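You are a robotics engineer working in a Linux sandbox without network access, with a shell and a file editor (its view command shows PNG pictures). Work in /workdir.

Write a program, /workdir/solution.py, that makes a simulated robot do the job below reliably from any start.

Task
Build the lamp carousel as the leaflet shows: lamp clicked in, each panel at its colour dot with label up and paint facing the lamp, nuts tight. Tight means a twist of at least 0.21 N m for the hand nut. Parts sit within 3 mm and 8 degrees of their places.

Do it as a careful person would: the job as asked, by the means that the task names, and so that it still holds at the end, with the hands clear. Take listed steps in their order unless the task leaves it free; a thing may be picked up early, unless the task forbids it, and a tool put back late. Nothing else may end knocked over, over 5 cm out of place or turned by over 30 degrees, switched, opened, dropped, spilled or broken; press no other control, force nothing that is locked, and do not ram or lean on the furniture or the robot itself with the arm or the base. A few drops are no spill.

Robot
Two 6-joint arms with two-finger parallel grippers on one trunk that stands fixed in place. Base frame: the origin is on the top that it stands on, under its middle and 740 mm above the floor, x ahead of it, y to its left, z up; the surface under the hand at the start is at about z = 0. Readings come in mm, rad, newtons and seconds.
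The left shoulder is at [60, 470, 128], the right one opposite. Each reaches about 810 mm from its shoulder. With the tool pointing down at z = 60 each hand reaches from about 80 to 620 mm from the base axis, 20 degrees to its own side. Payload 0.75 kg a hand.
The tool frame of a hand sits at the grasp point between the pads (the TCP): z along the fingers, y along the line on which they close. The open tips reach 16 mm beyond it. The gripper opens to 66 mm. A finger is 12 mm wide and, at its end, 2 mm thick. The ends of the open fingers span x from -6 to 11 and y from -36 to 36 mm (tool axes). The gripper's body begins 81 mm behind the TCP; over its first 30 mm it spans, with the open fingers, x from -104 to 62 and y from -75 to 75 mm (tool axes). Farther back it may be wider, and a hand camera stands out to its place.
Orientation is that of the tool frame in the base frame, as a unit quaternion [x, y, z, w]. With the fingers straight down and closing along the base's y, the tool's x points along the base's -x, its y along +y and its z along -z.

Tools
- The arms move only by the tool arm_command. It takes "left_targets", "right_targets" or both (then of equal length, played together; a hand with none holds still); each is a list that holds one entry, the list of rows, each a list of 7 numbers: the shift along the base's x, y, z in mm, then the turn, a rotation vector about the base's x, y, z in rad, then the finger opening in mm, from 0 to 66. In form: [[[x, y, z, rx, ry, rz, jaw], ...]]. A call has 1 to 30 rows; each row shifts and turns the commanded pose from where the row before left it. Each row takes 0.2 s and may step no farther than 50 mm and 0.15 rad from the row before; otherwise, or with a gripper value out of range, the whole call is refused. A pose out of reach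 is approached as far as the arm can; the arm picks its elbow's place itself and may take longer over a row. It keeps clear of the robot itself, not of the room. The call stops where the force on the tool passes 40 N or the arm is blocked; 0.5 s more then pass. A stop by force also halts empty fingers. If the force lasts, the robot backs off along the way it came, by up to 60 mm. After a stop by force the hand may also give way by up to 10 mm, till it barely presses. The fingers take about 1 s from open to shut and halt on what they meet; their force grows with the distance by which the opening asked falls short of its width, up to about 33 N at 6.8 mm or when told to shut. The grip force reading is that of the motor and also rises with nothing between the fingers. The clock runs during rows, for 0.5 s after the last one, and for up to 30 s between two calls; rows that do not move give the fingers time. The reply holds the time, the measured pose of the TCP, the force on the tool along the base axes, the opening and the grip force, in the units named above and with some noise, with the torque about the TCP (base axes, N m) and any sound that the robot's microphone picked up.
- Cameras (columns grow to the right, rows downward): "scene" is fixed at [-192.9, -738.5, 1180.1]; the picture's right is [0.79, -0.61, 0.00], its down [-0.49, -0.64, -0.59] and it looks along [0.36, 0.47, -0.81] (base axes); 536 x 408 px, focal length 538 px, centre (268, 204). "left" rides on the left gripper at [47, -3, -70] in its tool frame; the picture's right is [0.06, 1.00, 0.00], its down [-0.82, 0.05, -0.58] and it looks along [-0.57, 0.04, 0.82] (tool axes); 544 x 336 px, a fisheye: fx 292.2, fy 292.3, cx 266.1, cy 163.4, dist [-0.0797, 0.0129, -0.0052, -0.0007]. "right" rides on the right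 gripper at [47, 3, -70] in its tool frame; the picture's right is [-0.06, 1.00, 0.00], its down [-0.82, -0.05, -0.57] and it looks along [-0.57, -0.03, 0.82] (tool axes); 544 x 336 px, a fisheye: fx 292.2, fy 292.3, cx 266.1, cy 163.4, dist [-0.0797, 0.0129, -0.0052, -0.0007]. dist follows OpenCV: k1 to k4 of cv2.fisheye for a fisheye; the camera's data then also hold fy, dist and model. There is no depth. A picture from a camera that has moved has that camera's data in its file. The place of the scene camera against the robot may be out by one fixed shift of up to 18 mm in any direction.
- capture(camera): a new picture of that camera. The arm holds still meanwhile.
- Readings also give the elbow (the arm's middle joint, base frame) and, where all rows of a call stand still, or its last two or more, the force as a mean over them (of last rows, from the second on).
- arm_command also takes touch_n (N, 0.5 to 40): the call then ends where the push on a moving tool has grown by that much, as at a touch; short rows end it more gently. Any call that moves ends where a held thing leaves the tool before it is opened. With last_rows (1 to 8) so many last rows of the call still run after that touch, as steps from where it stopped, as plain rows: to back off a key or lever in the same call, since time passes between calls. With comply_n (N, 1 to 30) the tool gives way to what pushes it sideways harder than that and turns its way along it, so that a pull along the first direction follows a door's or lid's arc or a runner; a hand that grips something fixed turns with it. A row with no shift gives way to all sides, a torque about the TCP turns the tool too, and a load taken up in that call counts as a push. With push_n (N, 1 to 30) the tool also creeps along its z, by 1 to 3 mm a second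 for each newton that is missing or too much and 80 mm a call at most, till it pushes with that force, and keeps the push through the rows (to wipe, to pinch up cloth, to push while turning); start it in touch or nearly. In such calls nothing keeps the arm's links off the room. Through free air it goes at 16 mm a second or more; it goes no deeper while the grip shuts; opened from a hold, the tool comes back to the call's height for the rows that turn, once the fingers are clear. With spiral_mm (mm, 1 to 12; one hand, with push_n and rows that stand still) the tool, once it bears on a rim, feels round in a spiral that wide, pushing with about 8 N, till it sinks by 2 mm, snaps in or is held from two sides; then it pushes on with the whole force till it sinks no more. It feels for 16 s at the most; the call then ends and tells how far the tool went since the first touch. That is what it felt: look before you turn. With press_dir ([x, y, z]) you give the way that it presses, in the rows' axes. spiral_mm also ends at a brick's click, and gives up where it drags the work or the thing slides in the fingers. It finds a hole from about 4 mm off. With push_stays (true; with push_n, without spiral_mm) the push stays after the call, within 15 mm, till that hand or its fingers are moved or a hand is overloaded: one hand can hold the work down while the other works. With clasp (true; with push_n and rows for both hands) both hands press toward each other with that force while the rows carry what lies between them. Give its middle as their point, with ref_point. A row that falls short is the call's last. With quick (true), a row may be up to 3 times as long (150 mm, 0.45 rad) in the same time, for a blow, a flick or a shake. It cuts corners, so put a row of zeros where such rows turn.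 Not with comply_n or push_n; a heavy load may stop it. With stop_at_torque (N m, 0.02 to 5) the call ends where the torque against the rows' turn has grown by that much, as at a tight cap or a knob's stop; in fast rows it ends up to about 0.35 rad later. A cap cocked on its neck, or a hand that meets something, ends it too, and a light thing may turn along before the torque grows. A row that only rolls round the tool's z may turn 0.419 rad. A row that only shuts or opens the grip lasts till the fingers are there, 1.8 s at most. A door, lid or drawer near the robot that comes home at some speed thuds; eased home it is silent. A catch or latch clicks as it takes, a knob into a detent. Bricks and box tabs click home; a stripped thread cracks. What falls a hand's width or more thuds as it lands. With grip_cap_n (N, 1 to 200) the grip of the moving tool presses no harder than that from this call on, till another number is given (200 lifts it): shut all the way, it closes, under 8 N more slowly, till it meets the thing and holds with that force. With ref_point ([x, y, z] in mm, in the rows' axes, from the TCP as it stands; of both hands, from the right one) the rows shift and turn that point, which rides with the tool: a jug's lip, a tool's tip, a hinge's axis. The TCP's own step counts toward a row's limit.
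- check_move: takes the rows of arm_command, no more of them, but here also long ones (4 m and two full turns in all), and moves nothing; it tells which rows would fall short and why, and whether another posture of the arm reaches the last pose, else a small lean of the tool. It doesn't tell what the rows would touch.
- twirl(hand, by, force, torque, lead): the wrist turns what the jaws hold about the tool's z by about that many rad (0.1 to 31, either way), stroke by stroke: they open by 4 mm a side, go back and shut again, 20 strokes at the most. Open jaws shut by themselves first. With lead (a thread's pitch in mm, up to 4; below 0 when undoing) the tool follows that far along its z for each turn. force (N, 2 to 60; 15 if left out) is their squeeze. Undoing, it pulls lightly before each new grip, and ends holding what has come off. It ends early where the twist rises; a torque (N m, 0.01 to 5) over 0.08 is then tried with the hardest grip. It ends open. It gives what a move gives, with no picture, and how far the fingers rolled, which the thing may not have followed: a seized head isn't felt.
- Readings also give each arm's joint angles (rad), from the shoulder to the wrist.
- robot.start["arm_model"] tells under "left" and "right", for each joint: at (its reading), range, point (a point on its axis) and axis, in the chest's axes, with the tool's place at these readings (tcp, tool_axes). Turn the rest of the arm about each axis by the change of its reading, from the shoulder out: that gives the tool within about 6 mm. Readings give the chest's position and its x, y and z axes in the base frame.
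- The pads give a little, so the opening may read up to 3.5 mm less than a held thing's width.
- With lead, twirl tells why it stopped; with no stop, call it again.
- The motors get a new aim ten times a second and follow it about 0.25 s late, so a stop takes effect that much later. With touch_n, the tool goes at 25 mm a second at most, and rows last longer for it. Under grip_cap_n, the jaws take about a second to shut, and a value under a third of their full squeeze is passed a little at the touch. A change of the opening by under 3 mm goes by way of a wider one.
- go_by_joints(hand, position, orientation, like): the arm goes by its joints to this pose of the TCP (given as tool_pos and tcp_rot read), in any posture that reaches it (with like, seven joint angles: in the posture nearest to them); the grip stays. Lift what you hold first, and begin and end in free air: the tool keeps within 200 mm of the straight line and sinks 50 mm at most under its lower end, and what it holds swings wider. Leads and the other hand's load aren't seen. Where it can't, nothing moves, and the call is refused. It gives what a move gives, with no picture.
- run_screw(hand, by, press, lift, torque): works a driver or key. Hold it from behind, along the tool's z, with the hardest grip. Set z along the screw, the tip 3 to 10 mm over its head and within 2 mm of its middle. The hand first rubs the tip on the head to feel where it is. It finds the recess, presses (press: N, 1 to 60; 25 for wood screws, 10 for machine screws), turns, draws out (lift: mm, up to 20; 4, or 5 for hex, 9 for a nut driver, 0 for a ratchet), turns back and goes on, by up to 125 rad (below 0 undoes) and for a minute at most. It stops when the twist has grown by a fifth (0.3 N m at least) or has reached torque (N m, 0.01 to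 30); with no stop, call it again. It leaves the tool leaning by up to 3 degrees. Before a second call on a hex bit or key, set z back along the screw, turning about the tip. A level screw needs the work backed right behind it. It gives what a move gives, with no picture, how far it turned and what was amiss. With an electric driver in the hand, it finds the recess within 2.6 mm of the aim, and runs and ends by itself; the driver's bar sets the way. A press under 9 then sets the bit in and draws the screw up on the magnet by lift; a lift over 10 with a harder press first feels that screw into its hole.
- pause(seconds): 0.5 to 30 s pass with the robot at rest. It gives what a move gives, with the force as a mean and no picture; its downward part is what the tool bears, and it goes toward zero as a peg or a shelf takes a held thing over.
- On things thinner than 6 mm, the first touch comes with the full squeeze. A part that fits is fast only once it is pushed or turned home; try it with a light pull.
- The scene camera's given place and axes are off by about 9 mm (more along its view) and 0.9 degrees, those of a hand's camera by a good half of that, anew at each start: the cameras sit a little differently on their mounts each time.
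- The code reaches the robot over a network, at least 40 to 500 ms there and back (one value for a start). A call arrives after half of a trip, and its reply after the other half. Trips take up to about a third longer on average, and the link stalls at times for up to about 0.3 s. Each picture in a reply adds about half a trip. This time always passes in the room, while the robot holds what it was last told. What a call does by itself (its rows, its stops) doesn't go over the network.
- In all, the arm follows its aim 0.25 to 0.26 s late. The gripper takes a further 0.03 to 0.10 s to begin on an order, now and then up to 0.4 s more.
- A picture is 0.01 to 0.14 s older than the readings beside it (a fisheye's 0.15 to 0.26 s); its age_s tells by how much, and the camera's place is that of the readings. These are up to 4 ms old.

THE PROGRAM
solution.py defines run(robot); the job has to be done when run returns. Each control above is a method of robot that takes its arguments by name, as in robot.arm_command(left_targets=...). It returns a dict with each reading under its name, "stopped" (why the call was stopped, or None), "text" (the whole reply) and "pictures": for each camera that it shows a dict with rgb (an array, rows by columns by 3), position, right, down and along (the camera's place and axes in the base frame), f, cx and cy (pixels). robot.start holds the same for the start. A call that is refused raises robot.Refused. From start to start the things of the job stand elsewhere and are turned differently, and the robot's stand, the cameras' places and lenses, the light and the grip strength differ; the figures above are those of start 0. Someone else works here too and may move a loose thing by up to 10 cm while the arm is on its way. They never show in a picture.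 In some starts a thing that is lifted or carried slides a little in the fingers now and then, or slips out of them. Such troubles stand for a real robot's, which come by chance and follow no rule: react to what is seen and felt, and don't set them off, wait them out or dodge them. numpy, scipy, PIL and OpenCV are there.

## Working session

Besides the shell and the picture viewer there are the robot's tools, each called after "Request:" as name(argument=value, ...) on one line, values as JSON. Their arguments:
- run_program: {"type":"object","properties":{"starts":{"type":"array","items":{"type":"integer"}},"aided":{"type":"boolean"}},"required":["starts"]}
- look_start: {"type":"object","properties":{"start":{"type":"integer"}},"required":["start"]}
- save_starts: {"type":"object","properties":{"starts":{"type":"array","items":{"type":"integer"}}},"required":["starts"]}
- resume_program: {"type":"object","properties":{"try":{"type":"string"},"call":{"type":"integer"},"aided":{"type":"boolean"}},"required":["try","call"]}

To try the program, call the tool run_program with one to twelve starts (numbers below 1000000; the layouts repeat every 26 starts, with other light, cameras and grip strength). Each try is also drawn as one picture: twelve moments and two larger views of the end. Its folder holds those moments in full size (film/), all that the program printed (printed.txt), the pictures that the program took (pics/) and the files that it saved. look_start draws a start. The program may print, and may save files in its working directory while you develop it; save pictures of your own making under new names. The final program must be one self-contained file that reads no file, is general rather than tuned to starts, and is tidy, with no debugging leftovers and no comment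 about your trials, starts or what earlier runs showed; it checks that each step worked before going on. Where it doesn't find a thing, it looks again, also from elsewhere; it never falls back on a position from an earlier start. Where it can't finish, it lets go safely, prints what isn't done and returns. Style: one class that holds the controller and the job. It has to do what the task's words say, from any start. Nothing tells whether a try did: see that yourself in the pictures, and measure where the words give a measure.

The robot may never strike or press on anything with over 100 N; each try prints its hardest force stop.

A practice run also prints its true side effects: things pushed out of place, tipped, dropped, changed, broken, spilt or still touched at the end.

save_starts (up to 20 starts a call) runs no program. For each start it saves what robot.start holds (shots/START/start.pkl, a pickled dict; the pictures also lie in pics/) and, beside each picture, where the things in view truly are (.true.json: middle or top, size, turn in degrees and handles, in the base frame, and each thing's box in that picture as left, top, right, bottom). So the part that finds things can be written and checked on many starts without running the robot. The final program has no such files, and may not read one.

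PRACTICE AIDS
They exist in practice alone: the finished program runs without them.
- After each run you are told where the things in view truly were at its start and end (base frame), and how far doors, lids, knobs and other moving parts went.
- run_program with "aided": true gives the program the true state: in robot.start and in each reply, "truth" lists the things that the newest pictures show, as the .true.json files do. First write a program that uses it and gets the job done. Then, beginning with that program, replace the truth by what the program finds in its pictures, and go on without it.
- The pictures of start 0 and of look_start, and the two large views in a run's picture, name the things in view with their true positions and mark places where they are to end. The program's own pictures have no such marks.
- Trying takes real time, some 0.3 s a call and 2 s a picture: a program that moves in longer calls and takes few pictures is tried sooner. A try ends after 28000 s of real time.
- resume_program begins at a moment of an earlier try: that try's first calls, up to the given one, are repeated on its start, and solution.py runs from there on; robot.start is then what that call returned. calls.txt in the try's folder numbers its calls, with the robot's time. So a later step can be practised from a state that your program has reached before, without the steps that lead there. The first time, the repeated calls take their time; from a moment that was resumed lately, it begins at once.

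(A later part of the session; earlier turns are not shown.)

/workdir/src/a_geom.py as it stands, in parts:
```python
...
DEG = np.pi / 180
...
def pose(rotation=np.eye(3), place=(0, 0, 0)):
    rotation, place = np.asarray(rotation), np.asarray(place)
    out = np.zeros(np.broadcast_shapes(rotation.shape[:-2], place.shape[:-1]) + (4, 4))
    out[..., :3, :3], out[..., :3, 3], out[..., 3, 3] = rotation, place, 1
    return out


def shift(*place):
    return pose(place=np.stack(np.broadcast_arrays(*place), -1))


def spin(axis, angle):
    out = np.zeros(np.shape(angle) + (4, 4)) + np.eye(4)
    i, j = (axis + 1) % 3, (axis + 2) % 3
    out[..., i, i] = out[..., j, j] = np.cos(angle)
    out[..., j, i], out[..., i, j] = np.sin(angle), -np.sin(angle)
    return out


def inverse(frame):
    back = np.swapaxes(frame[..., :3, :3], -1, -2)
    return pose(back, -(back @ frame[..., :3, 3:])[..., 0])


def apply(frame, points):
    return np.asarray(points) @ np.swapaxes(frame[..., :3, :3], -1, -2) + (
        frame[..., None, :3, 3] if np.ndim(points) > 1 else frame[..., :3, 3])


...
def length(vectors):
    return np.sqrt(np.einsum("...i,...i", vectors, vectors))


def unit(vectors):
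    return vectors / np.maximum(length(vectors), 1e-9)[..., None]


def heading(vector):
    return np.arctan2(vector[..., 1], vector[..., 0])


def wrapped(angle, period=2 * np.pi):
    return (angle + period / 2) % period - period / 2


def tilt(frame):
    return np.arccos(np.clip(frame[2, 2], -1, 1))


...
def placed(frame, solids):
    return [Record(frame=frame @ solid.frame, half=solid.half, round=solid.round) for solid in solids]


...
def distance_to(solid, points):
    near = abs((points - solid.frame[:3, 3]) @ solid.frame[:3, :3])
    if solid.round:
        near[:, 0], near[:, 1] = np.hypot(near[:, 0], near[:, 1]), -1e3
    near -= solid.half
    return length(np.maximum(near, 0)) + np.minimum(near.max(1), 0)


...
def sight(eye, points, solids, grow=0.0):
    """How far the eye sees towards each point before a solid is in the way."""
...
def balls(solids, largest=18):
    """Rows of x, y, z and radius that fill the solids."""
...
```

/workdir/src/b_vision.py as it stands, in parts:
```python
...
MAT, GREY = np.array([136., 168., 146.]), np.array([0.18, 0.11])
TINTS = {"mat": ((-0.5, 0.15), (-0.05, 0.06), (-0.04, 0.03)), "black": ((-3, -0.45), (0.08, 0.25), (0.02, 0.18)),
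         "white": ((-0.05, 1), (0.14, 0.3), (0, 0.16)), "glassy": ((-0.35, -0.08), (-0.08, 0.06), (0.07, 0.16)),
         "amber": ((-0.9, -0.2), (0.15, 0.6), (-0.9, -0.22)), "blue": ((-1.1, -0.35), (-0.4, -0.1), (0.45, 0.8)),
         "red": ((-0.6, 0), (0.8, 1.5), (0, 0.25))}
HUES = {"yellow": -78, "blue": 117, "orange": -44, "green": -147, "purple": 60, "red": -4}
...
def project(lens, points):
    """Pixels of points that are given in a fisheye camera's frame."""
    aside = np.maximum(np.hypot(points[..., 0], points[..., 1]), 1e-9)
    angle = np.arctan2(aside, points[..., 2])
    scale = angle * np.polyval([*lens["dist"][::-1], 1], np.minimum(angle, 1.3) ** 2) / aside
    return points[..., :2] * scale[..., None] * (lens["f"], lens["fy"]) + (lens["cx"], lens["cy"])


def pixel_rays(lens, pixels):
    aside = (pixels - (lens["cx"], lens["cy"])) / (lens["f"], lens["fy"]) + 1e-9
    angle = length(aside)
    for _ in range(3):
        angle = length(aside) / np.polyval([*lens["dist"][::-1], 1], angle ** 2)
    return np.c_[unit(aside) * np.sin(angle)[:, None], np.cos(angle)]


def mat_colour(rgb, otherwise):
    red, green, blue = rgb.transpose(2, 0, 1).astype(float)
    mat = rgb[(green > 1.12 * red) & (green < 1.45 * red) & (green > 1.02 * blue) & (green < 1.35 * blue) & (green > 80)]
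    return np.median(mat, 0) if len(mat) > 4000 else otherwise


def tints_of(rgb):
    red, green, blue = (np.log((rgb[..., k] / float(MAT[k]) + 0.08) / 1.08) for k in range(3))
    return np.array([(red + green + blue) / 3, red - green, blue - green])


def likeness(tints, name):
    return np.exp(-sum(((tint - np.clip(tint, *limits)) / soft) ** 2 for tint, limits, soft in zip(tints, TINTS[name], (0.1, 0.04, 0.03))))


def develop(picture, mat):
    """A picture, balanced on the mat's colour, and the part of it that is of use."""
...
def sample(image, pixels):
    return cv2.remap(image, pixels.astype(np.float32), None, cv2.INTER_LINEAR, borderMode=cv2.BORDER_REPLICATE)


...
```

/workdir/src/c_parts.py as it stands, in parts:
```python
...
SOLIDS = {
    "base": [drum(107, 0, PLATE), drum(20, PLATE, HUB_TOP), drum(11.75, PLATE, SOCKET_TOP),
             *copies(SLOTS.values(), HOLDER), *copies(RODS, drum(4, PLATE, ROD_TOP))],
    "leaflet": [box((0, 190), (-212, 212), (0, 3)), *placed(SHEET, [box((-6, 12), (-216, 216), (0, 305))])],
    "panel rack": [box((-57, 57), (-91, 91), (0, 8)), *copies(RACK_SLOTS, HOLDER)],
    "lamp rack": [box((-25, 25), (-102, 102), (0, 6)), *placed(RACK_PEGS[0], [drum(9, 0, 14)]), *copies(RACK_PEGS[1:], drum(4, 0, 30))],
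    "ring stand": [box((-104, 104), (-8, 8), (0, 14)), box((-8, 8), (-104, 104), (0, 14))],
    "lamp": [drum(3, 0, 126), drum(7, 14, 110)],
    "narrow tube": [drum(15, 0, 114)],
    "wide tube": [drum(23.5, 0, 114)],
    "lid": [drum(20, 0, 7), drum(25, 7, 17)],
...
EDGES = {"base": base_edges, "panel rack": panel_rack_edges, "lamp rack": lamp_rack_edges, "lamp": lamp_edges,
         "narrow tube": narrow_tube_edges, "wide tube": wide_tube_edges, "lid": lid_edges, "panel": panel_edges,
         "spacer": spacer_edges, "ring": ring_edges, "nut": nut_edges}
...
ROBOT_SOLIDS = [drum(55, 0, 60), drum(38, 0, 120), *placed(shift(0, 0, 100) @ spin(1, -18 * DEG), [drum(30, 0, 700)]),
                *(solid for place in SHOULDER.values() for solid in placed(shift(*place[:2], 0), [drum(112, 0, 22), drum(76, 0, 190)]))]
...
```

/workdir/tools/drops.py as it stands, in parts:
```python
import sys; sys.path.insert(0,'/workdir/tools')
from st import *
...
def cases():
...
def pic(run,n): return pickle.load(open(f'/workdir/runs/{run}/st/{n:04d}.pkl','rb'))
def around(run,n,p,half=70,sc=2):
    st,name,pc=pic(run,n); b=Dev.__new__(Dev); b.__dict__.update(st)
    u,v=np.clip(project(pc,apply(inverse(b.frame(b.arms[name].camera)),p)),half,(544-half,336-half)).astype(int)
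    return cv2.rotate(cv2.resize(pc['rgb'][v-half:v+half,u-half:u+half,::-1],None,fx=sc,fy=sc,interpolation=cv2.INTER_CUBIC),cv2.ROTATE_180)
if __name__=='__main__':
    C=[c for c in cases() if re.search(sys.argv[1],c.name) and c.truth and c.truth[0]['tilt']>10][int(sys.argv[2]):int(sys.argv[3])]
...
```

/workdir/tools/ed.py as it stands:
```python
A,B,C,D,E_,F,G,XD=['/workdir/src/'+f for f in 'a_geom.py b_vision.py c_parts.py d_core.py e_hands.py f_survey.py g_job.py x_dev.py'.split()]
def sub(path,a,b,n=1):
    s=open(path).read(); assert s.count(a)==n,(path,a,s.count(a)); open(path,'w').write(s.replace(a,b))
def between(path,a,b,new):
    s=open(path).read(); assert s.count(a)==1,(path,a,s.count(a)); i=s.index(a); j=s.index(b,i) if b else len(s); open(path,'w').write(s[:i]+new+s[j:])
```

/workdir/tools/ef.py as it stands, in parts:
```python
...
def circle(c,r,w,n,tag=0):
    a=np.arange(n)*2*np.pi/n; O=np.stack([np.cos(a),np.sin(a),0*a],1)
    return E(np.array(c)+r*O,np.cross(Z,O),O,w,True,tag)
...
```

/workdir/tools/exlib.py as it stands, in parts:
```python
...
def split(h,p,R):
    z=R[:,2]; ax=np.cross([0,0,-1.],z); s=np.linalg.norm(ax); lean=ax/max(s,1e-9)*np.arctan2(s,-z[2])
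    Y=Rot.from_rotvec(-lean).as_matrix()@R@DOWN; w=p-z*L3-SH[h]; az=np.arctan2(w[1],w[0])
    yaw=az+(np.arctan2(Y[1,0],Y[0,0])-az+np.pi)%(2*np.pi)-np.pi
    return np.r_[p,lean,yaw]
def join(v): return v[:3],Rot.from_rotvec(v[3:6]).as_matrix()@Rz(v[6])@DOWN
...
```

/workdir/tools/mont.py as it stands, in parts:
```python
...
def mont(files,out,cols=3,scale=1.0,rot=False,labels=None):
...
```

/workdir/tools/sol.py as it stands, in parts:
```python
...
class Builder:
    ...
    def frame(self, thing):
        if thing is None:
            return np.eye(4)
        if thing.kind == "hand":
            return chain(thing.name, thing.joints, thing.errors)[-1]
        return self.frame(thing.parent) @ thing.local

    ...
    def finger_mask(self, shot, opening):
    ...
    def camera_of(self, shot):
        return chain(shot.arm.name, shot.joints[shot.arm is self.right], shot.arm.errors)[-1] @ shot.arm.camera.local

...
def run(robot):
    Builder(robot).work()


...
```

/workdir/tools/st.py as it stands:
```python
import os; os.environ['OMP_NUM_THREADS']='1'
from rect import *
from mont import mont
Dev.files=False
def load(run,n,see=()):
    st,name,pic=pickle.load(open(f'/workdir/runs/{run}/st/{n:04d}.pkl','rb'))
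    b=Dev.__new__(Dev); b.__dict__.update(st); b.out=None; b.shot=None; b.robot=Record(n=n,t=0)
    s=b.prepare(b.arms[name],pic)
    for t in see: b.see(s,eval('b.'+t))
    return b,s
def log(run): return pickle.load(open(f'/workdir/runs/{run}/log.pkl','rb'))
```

View /workdir/tmp/m.png

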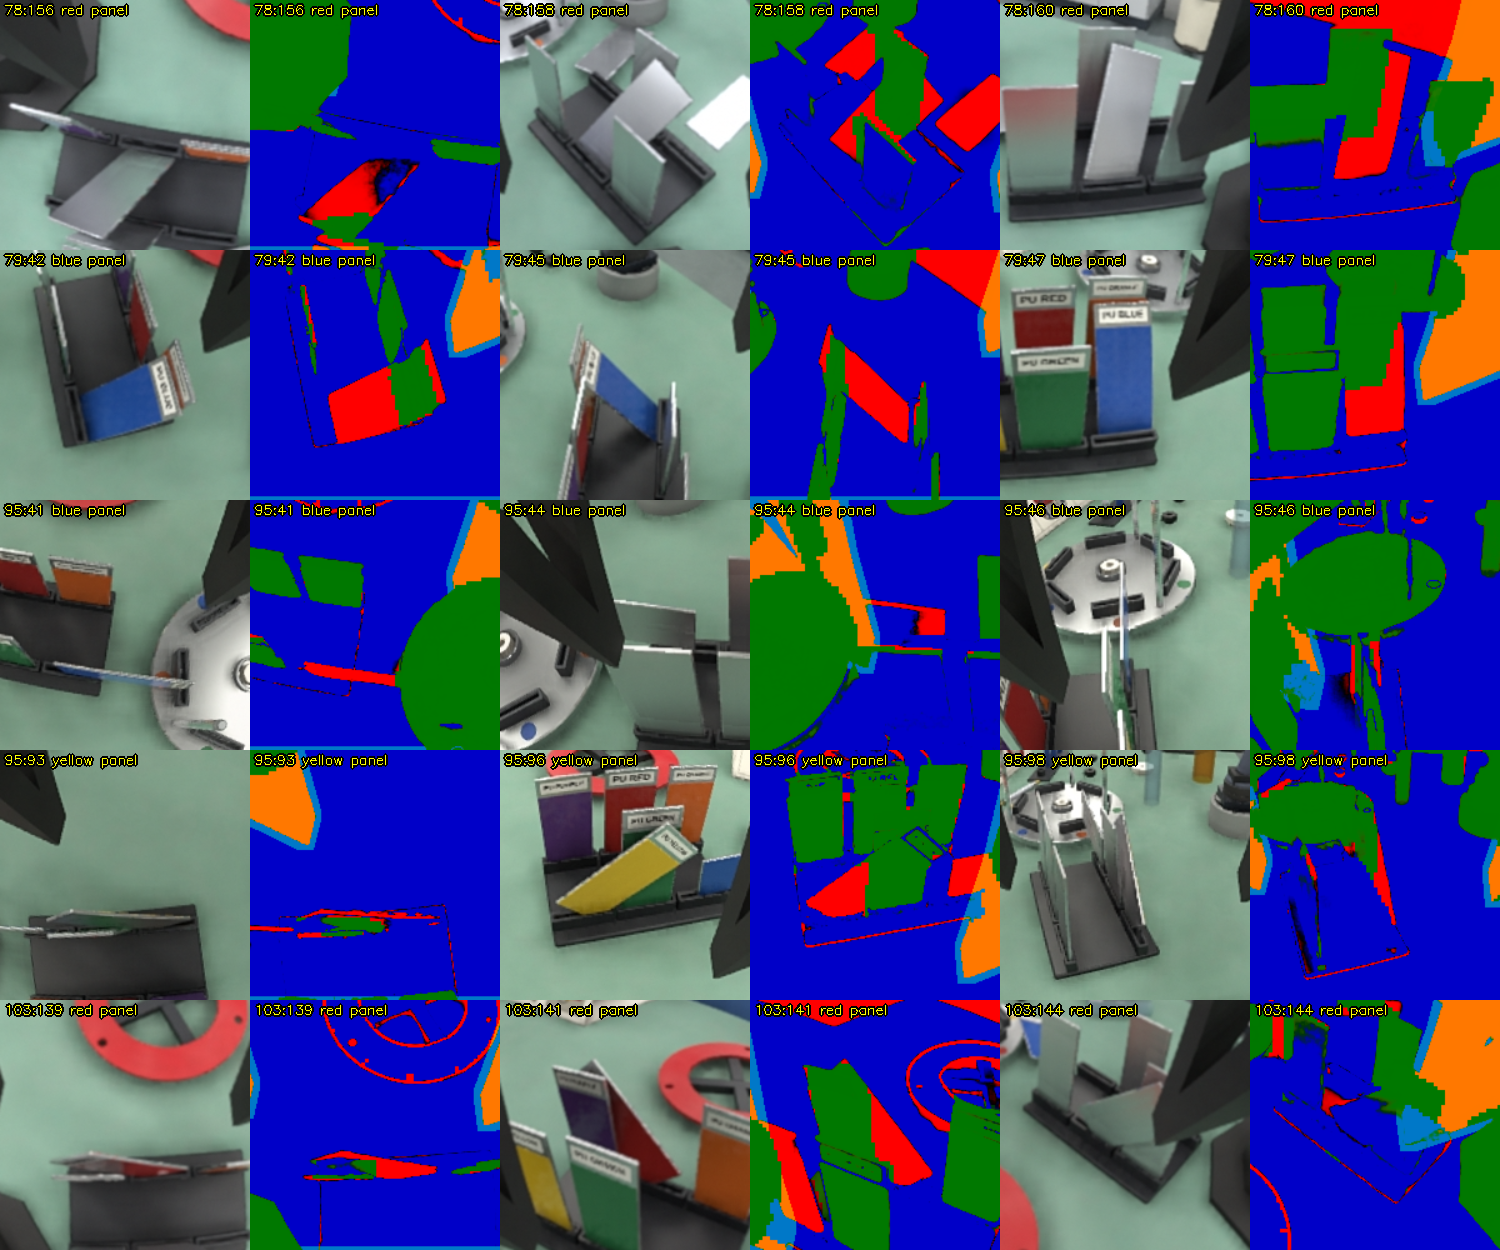

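```bash
cd /workdir; cat > tmp/hunt.py <<'E'
import sys; sys.path.insert(0,'/workdir/tools')
from drops import *
TINTS["pale"]=((-0.45, 1), (0.09, 0.32), (-0.03, 0.2))
TINT_OF={"panel rack":"black","lamp rack":"black","ring stand":"black","nut":"black","ring":"red","spacer":"blue","wide tube":"amber","narrow tube":"glassy"}
def middle_of(kind):
    return shift(0,0,max(s.frame[2,3]+s.half[2] for s in SOLIDS[kind])/2)
def traces(self, shot, thing):
    camera, tints = self.camera_of(shot), tints_of(shot.rgb)
    rows, columns = np.indices(shot.free.shape)[:, 1::3, 1::3]
    points = apply(camera, pixel_rays(shot.lens, np.c_[columns.ravel(), rows.ravel()]))
    own = TINT_OF.get(thing.kind, "pale")
    unlike = [each for each in self.things if TINT_OF.get(each.kind, own) != own]
    depths = [cv2.resize(sight(camera[:3, 3], points, ROBOT_SOLIDS + self.solids((thing, shot.arm, *skip), cameras=True), 2).reshape(rows.shape), shot.free.shape[::-1], interpolation=cv2.INTER_NEAREST) for skip in ((), unlike)]
    colour = np.dstack(tints[1:]) - GREY
    paint = np.exp(-(wrapped(heading(colour) - HUES.get(thing.name.split()[0], 0) * DEG) / 0.4) ** 4) * np.clip((length(colour) - 0.25) / 0.12, 0, 1)
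    signs = np.minimum(2 * np.dstack([likeness(tints, own), paint]) - 1, np.where(np.isfinite(depths[1])[..., None], (0.1, 0.7), 1))
    return np.dstack([signs * shot.free[..., None], np.minimum(depths[0], 1e4)]).astype(np.float32)

def hunt(self, shots, thing, around, reach=220):
    views = [(shot, self.camera_of(shot), traces(self, shot, thing)) for shot in shots]
    def signs(points):
        for shot, camera, maps in views:
            local = apply(inverse(camera), points).astype(np.float32)
            found = sample(maps, project(shot.lens, local))
            yield camera[:3, 3], found[..., :2] * (length(local) < found[..., 2] + 4)[..., None]
    middle = middle_of(thing.kind)
    solids = placed(inverse(middle), SOLIDS[thing.kind])
    b = balls(solids); cloud = self.rng.uniform(-1, 1, (20000, 3)) * ((abs(b[:, :3]) + b[:, 3:]).max(0) + 14)
    gaps = np.min([distance_to(s, cloud) for s in solids], 0)
    P=50
    probes = np.vstack([cloud[gaps < 0][:P], cloud[(gaps > 4) & (gaps < 14)][:P]])
    weights = np.repeat([1, -0.6], P) / P
    painted = np.where(probes[:, 2] > 40, -0.6 / P, weights)
    def score(frames):
        points = apply(frames, probes)
        total = 0
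        for eye, found in signs(points):
            value = found[..., 0] @ weights
            if thing.kind == "panel":
                way = unit(eye - frames[:, :3, 3]); front = (way * frames[:, :3, 0]).sum(1)
                value = np.where(front < 0, 1.5 * found[..., 1] @ painted, value * np.clip(0.4 + 2 * (2 * front * frames[:, 2, 0] - way[:, 2]), 0, 1)) * abs(front) ** 0.5
            total += value
        return total / len(views) - 0.1 * np.maximum(-1 - points[:, :P, 2].min(1), 0)
    n = 3000
    grid = np.r_[around[:2], 0] + self.rng.uniform(-1, 1, (300, 300, 3)) ** (1, 1, 2) * (reach, reach, 140)
    p = np.maximum(sum(found[..., 0] + (thing.kind == "panel") * (found[..., 1] + (found[..., 1] != 0)) for _, found in signs(grid)), 0).ravel() ** 3 + 1e-6
    places = grid.reshape(-1, 3)[self.rng.choice(len(p), n, p=p / p.sum())]
    turns = Rotation.random(n, self.rng).as_matrix()
    turns[::2] = (spin(2, self.rng.uniform(0, 7, n // 2)) @ spin(1, self.rng.integers(4, size=n // 2) * np.pi / 2))[:, :3, :3]
    frames = pose(turns, places) @ pose(place=-probes[self.rng.integers(P, size=n)] * 0.8)
    frames[:, 2, 3] -= np.minimum(apply(frames, probes[:P])[..., 2].min(1), 0)
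    size = length(probes).max()
    scores = score(frames)
    for step, keep in zip(np.geomspace(20, 2, 40), np.geomspace(300, 30, 40).astype(int)):
        order = np.argsort(-scores); frames, scores = frames[order], scores[order]
        crowd = np.tril(length(frames[:600, None, :3, 3] - frames[:600, :3, 3]) < 25, -1).sum(1)
        frames = frames[np.argsort(0.004 * crowd - scores[:600])[:keep]]
        jitter = self.rng.normal(size=(keep * 6, 6)) * step * np.repeat([1, 1.5 / size], 3) * self.rng.uniform(0, 1, (keep * 6, 6)) ** 2; jitter[::6] = 0
        tries = frames[:, None] @ pose(Rotation.from_rotvec(jitter[:, 3:]).as_matrix(), jitter[:, :3]).reshape(keep, 6, 4, 4)
        scores = score(tries.reshape(-1, 4, 4)).reshape(keep, 6)
        frames, scores = tries[range(keep), scores.argmax(1)], scores.max(1)
    out = []
    for k in np.argsort(-scores):
        if all(length(frames[k, :3, 3] - f[:3, 3]) > 15 for f, _ in out): out.append((frames[k], scores[k]))
    return [(f @ inverse(middle), s) for f, s in out[:3]]

def setup(c, which):
    b,_=load(c.run,which[-1]); b.misfits=[]; shots=[]
    for n in which:
        st,name,pc=pic(c.run,n); arm=b.arms[name]
        s=develop(pc,mat_colour(pc['rgb'],arm.mat)); s.arm=arm; s.joints=[a.joints for a in st['arms'].values()]; s.free&=~b.finger_mask(s,st['arms'][name].opening); s.marks=[]; s.n=n; shots.append(s)
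    return b,shots
if __name__=='__main__':
  known={}
  for c in cases():
    if not re.search(sys.argv[1],c.name+c.run): continue
    b,shots=setup(c,c.far+c.near*int(sys.argv[2])); t=b.things[c.index]; t0=time.process_time()
    for (r,i),f in known.items():
        if r==c.run: b.things[i].local=f
    out=hunt(b,shots,t,c.at)
    res=[]
    for f,s in out:
        ce=(f@middle_of(t.kind))[:3,3]; tr=min(c.truth,key=lambda x:length(ce-x['centre'])) if c.truth else dict(centre=[0,0,0],tilt=0)
        if length(ce-tr['centre'])<20: known.setdefault((c.run,c.index),f)
        res.append(f"s{s:.2f} d{length(ce-tr['centre']):.0f} t{tilt(f)/DEG:.0f}/{tr['tilt']}")
    print(c.run[9:],c.n0,c.name,f'{time.process_time()-t0:.1f}s',' | '.join(res),flush=True)
E
(python3 tmp/hunt.py "start(78|79|81|85)" 1 > tmp/d0.txt & python3 tmp/hunt.py "start(89|95|103)" 1 > tmp/d1.txt; wait); cat tmp/d0.txt tmp/d1.txt
```

```text
78 45 blue panel 4.1s s0.82 d11 t96/94
78 71 lamp 3.7s s1.04 d9 t179/0
78 98 yellow panel 4.1s s0.87 d14 t94/90 | s0.81 d29 t93/90
78 127 narrow tube 4.3s s0.94 d10 t175/0
78 153 red panel 5.0s s0.60 d181 t82/41 | s0.59 d181 t86/41 | s0.58 d201 t88/41
78 177 wide tube 4.1s s0.68 d17 t3/0 | s0.63 d16 t8/0
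78 205 lid 4.2s s1.14 d12 t172/0
78 231 spacer 4.2s s0.83 d8 t82/94 | s0.73 d12 t95/94 | s0.71 d28 t94/94
79 38 blue panel 4.5s s0.75 d19 t60/37 | s0.69 d17 t68/37 | s0.66 d6 t110/37
79 64 lamp 4.7s s0.45 d297 t122/0 | s0.45 d277 t106/0 | s0.44 d291 t136/0
79 93 yellow panel 4.3s s1.02 d19 t129/37 | s0.98 d6 t36/37 | s0.97 d17 t51/37
79 120 narrow tube 4.0s s0.54 d10 t98/90 | s0.44 d9 t93/90 | s0.42 d21 t88/90
79 145 spacer 3.8s s0.44 d148 t61/0 | s0.43 d155 t59/0 | s0.40 d162 t121/0
79 170 wide tube 4.9s s0.95 d24 t88/92 | s0.90 d5 t98/92
79 197 lid 4.8s s1.15 d3 t166/168
79 221 spacer 4.2s s0.71 d3 t179/0
81 36 blue panel 4.2s s0.95 d2 t90/90
81 63 lamp 3.6s s0.97 d6 t178/0
81 91 yellow panel 4.1s s0.35 d80 t4/4 | s0.31 d33 t4/4 | s0.28 d20 t7/4
81 118 red panel 4.7s s0.83 d140 t87/3 | s0.82 d120 t86/3 | s0.77 d114 t89/3
81 143 spacer 4.0s s0.50 d7 t2/0 | s0.48 d10 t2/0 | s0.37 d34 t177/0
81 169 wide tube 4.1s s1.03 d4 t87/86
81 193 lid 4.0s s1.12 d10 t21/0
81 216 spacer 4.3s s0.90 d8 t1/0 | s0.76 d6 t85/94
85 38 blue panel 3.9s s0.87 d3 t91/90
85 65 lamp 3.3s s1.24 d7 t88/90 | s1.20 d12 t93/90
85 95 yellow panel 4.4s s0.41 d126 t101/90 | s0.32 d52 t98/90 | s0.32 d254 t87/90
85 120 narrow tube 4.5s s0.72 d5 t87/90 | s0.57 d37 t85/90
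85 145 red panel 4.5s s1.08 d26 t93/92 | s1.01 d92 t85/92 | s1.00 d17 t89/92
85 170 spacer 4.2s s1.17 d6 t2/0
85 195 wide tube 4.0s s0.97 d5 t92/90
85 221 orange panel 4.7s s0.81 d5 t94/91 | s0.65 d168 t90/91 | s0.62 d33 t87/91
85 247 lid 3.5s s1.12 d9 t159/0
85 272 green panel 4.1s s1.07 d16 t85/93 | s1.02 d5 t101/93
85 297 spacer 4.9s s0.62 d1 t86/93 | s0.47 d2 t87/90 | s0.46 d19 t90/93
89 36 blue panel 3.9s s0.85 d6 t90/90
89 62 lamp 3.8s s0.73 d26 t98/88
89 90 yellow panel 3.6s s1.39 d7 t97/94 | s1.32 d21 t86/94
89 117 narrow tube 4.9s s0.66 d9 t89/90 | s0.49 d38 t86/90 | s0.48 d41 t34/90
89 147 red panel 4.9s s1.35 d4 t105/105 | s1.29 d19 t74/105
89 171 spacer 4.5s s0.63 d6 t4/0 | s0.58 d16 t179/0
89 194 wide tube 4.6s s1.05 d5 t96/90
89 222 orange panel 4.5s s0.53 d102 t94/4 | s0.47 d130 t91/4 | s0.46 d154 t85/4
89 246 lid 4.1s s1.21 d9 t164/0
89 269 green panel 4.6s s1.26 d15 t62/37 | s1.21 d8 t115/37 | s1.20 d16 t63/37
89 296 spacer 4.3s s0.62 d3 t2/0 | s0.58 d16 t2/0
95 38 blue panel 4.4s s0.40 d92 t88/84 | s0.36 d132 t100/84 | s0.34 d136 t83/84
95 63 lamp 4.2s s1.21 d7 t88/90 | s1.19 d9 t92/90
95 90 yellow panel 4.3s s0.38 d234 t109/48 | s0.38 d241 t101/48 | s0.37 d225 t104/48
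95 115 narrow tube 4.8s s0.53 d7 t74/99 | s0.35 d32 t63/99
95 144 red panel 4.8s s0.67 d234 t79/34 | s0.67 d175 t93/34 | s0.65 d222 t87/34
95 170 spacer 4.3s s0.25 d270 t102/0 | s0.25 d260 t125/0 | s0.24 d256 t117/0
95 195 wide tube 3.6s s1.12 d5 t88/90
95 219 lid 3.8s s1.22 d4 t149/180
95 243 spacer 4.4s s0.92 d3 t1/0 | s0.87 d1 t91/90 | s0.82 d21 t93/90
103 36 blue panel 4.2s s1.02 d14 t87/90 | s0.96 d7 t93/90
103 61 lamp 3.9s s0.95 d10 t176/0 | s0.92 d12 t175/0
103 85 yellow panel 4.6s s0.54 d21 t10/0 | s0.53 d8 t2/0 | s0.51 d35 t97/0
103 111 narrow tube 4.2s s0.42 d24 t66/90 | s0.41 d8 t93/90 | s0.37 d19 t104/90
103 136 red panel 4.7s s1.24 d137 t108/44 | s1.21 d132 t98/44 | s1.19 d151 t104/44
103 161 wide tube 4.8s s0.86 d24 t107/67 | s0.84 d20 t131/67 | s0.82 d35 t170/67
103 187 orange panel 4.7s s0.81 d7 t77/77
103 217 lid 4.4s s1.19 d14 t169/0
103 241 spacer 4.7s s1.07 d7 t2/0 | s0.89 d25 t178/0
```

```bash
cd /workdir; cat > tmp/e.py <<'E'
from ed import *
H='/workdir/tmp/hunt.py'
sub(H,'''np.where(np.isfinite(depths[1])[..., None], (0.1, 0.7), 1))''','''np.where(np.isfinite(np.dstack(depths[1:])), (0.05, 0.05), 1))''')
sub(H,'''for skip in ((), unlike)]''','''for skip in ((), unlike, [each for each in self.things if each.kind not in ("ring", "leaflet", "wide tube", "spacer")])]''')
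between(H,'''    gaps = np.min(''','''    n = 3000''','''    gap = lambda points: np.min([distance_to(s, points) for s in solids], 0)
    P=70
    skin, halo = cloud[abs(gap(cloud) + 0.6) < 0.6][:P], cloud[gap(cloud) > 9][:30]
    normals = unit(np.stack([gap(skin + 0.1 * axis) - gap(skin - 0.1 * axis) for axis in np.eye(3)], 1))
    probes = np.vstack([skin, halo]); assert len(probes) == P + 30
    painted = (thing.kind == "panel") & (normals[:, 0] < -0.5) & (skin[:, 2] < 40)
    mirror = (thing.kind == "panel") & (normals[:, 0] > 0.5)
    def score(frames):
        points, ways = apply(frames, probes), normals @ np.swapaxes(frames[:, :3, :3], 1, 2)
        total = 0
        for eye, found in signs(points):
            way = unit(eye - frames[:, :3, 3]); front = np.maximum(ways @ way[:, :, None], 0)[..., 0]
            value = np.where(painted, 1.5 * found[:, :P, 1], found[:, :P, 0]) * np.where(mirror, np.clip(0.3 + 2 * (2 * front * ways[..., 2] - way[:, 2:]), 0.1, 1), 1)
            total += (value * front).mean(1) - 0.6 * front.mean(1) * np.maximum(found[:, P:, :1 + (thing.kind == "panel")].max(2), 0).mean(1)
        return 4 * total / len(views) - 0.05 * np.maximum(-1 - points[:, :P, 2].min(1), 0)
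''')
sub(H,'(20000, 3)','(40000, 3)')
E
PYTHONPATH=tools python3 tmp/e.py;
(python3 tmp/hunt.py "start(78|79|81|85)" 1 > tmp/d0.txt & python3 tmp/hunt.py "start(89|95|103)" 1 > tmp/d1.txt; wait); cat tmp/d0.txt tmp/d1.txt
```

```text
78 45 blue panel 5.7s s1.41 d8 t86/94
78 71 lamp 5.3s s0.43 d13 t178/0 | s0.42 d342 t118/0 | s0.38 d137 t88/0
78 98 yellow panel 6.1s s1.04 d7 t88/90 | s0.62 d228 t65/90 | s0.61 d191 t86/90
78 127 narrow tube 5.5s s0.41 d8 t3/0
78 153 red panel 6.1s s0.59 d216 t59/41 | s0.58 d227 t60/41 | s0.58 d238 t115/41
78 177 wide tube 4.8s s0.45 d9 t177/0
78 205 lid 5.3s s1.43 d11 t10/0
78 231 spacer 4.8s s0.61 d11 t93/94 | s0.40 d215 t82/0 | s0.39 d227 t75/0
79 38 blue panel 5.8s s0.77 d4 t36/37 | s0.71 d274 t74/37 | s0.70 d282 t108/37
79 64 lamp 5.1s s0.37 d304 t138/0 | s0.37 d290 t165/0 | s0.35 d294 t108/0
79 93 yellow panel 5.1s s1.42 d5 t44/37 | s1.28 d21 t137/37
79 120 narrow tube 5.1s s0.18 d4 t94/90 | s-0.02 d22 t88/90 | s-0.06 d318 t47/90
79 145 spacer 4.8s s0.34 d158 t66/0 | s0.33 d183 t80/0 | s0.32 d163 t77/0
79 170 wide tube 4.7s s0.75 d2 t92/92 | s0.67 d14 t87/92 | s0.61 d20 t82/92
79 197 lid 5.2s s1.28 d5 t167/168
79 221 spacer 4.1s s0.39 d8 t178/0 | s0.37 d184 t87/0 | s0.36 d171 t106/0
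81 36 blue panel 4.9s s1.51 d3 t89/90
81 63 lamp 4.6s s0.32 d15 t4/0 | s0.29 d5 t178/0 | s0.19 d49 t77/0
81 91 yellow panel 4.7s s0.39 d311 t63/4 | s0.39 d316 t76/4 | s0.38 d327 t56/4
81 118 red panel 4.3s s0.37 d6 t15/3 | s0.35 d12 t177/3 | s0.32 d271 t62/3
81 143 spacer 3.6s s0.26 d232 t99/0 | s0.26 d221 t101/0 | s0.26 d208 t160/0
81 169 wide tube 3.8s s1.11 d6 t91/86
81 193 lid 3.8s s1.59 d9 t173/0
81 216 spacer 4.7s s0.52 d12 t91/94 | s0.51 d214 t80/0 | s0.50 d235 t70/0
85 38 blue panel 4.4s s1.55 d4 t89/90
85 65 lamp 3.7s s0.84 d3 t92/90 | s0.79 d19 t92/90
85 95 yellow panel 4.2s s0.48 d299 t91/90 | s0.47 d281 t95/90 | s0.44 d288 t122/90
85 120 narrow tube 4.4s s0.54 d3 t91/90 | s0.27 d42 t90/90
85 145 red panel 5.4s s1.44 d5 t91/92
85 170 spacer 5.5s s0.57 d148 t104/0 | s0.57 d254 t101/0 | s0.57 d171 t79/0
85 195 wide tube 5.1s s0.83 d4 t93/90
85 221 orange panel 4.9s s1.12 d6 t91/91 | s1.01 d20 t82/91
85 247 lid 4.3s s1.34 d11 t170/0
85 272 green panel 4.6s s1.32 d4 t94/93 | s0.96 d22 t82/93 | s0.67 d41 t93/93
85 297 spacer 4.0s s0.51 d9 t89/90 | s0.40 d8 t89/90 | s0.35 d4 t87/93
89 36 blue panel 5.5s s1.25 d9 t84/90
89 62 lamp 4.3s s0.58 d33 t102/88 | s0.42 d13 t83/88 | s0.38 d19 t121/88
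89 90 yellow panel 4.9s s1.81 d4 t90/94
89 117 narrow tube 5.1s s0.30 d2 t94/90 | s0.10 d20 t95/90 | s0.03 d36 t97/90
89 147 red panel 5.9s s1.47 d6 t103/105 | s1.17 d26 t75/105
89 171 spacer 5.3s s0.29 d6 t3/0 | s0.17 d282 t61/0 | s0.13 d238 t78/0
89 194 wide tube 4.7s s1.15 d7 t92/90
89 222 orange panel 5.5s s0.25 d258 t92/4 | s0.19 d8 t5/4 | s0.12 d317 t20/4
89 246 lid 5.1s s1.50 d5 t30/0
89 269 green panel 5.8s s1.70 d2 t38/37
89 296 spacer 5.6s s0.26 d284 t95/0 | s0.23 d5 t2/0 | s0.22 d272 t102/0
95 38 blue panel 4.9s s0.46 d304 t110/84 | s0.45 d302 t82/84 | s0.44 d319 t78/84
95 63 lamp 4.6s s1.08 d2 t88/90 | s0.89 d17 t91/90 | s0.82 d30 t91/90
95 90 yellow panel 5.9s s0.72 d220 t104/48 | s0.71 d229 t109/48 | s0.71 d240 t105/48
95 115 narrow tube 4.8s s0.19 d8 t89/99 | s0.08 d28 t92/99 | s0.01 d47 t171/99
95 144 red panel 4.1s s0.43 d358 t85/34 | s0.41 d343 t82/34 | s0.39 d268 t31/34
95 170 spacer 5.7s s0.24 d288 t77/0 | s0.24 d317 t79/0 | s0.23 d301 t80/0
95 195 wide tube 5.4s s0.97 d7 t91/90
95 219 lid 5.5s s1.35 d5 t166/180
95 243 spacer 4.4s s0.53 d1 t88/90 | s0.40 d22 t90/90 | s0.32 d7 t1/0
103 36 blue panel 4.0s s1.15 d5 t90/90 | s0.68 d21 t92/90 | s0.65 d23 t92/90
103 61 lamp 3.9s s0.47 d6 t2/0 | s0.31 d28 t1/0
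103 85 yellow panel 4.0s s0.66 d337 t143/0 | s0.60 d252 t106/0 | s0.58 d245 t103/0
103 111 narrow tube 4.6s s0.33 d6 t90/90 | s0.16 d13 t74/90 | s0.15 d45 t85/90
103 136 red panel 5.1s s0.41 d255 t114/44 | s0.36 d240 t47/44 | s0.34 d303 t55/44
103 161 wide tube 4.9s s0.56 d39 t90/67 | s0.54 d23 t100/67 | s0.44 d9 t71/67
103 187 orange panel 5.4s s1.25 d6 t103/77
103 217 lid 4.7s s1.26 d6 t2/0
103 241 spacer 4.3s s0.51 d8 t175/0 | s0.46 d14 t1/0 | s0.41 d277 t80/0
```

```bash
cd /workdir; cat > tmp/t.py <<'E'
import sys; sys.path.insert(0,'/workdir/tmp')
from hunt import *
ims=[];lab=[]
for c in cases():
    if f'{c.run[9:]}:{c.n0}' not in sys.argv[1:]: continue
    b,shots=setup(c,c.far+c.near); t=b.things[c.index]
    out=hunt(b,shots,t,np.array(c.truth[0]['centre']),50)
    print(c.run,c.n0,[(round(s,2),round(length((f@middle_of(t.kind))[:3,3]-c.truth[0]['centre'])),round(tilt(f)/DEG)) for f,s in out],c.truth[0]['tilt'])
    for s in shots:
        a=s.lens['rgb'][:,:,::-1].copy(); cam=b.camera_of(s)
        u,v=np.clip(project(s.lens,apply(inverse(cam),np.array(c.truth[0]['centre']))),125,(419,211)).astype(int)
        f=out[0][0]; e=EDGES[t.kind](apply(inverse(f),cam[:3,3]))
        for p in project(s.lens,apply(inverse(cam)@f,e[:,:3])): cv2.circle(a,tuple(p.round().astype(int)),0,(255,0,255),-1)
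        ims.append(cv2.resize(cv2.rotate(a[v-125:v+125,u-125:u+125],cv2.ROTATE_180),None,fx=1.2,fy=1.2)); lab.append(f'{c.run[9:]}:{s.n} {c.name}')
mont(ims,'/workdir/tmp/m.png',5,labels=lab)
E
python3 tmp/t.py 78:153 85:95 95:38 95:90 95:144 103:136
```

```text
022_start78 153 [(np.float64(0.7), 73, 110), (np.float64(0.67), 56, 110), (np.float64(0.67), 33, 67)] 41
022_start85 95 [(np.float64(0.22), 7, 82), (np.float64(0.09), 20, 71), (np.float64(0.04), 40, 41)] 90
022_start95 38 [(np.float64(0.05), 70, 39), (np.float64(0.04), 106, 80), (np.float64(0.03), 78, 91)] 84
022_start95 90 [(np.float64(0.23), 3, 44), (np.float64(0.19), 17, 80), (np.float64(0.18), 18, 145)] 48
022_start95 144 [(np.float64(0.03), 28, 141), (np.float64(0.02), 39, 144), (np.float64(0.02), 54, 9)] 34
022_start103 136 [(np.float64(0.28), 15, 57), (np.float64(0.24), 27, 11), (np.float64(0.22), 47, 72)] 44
```

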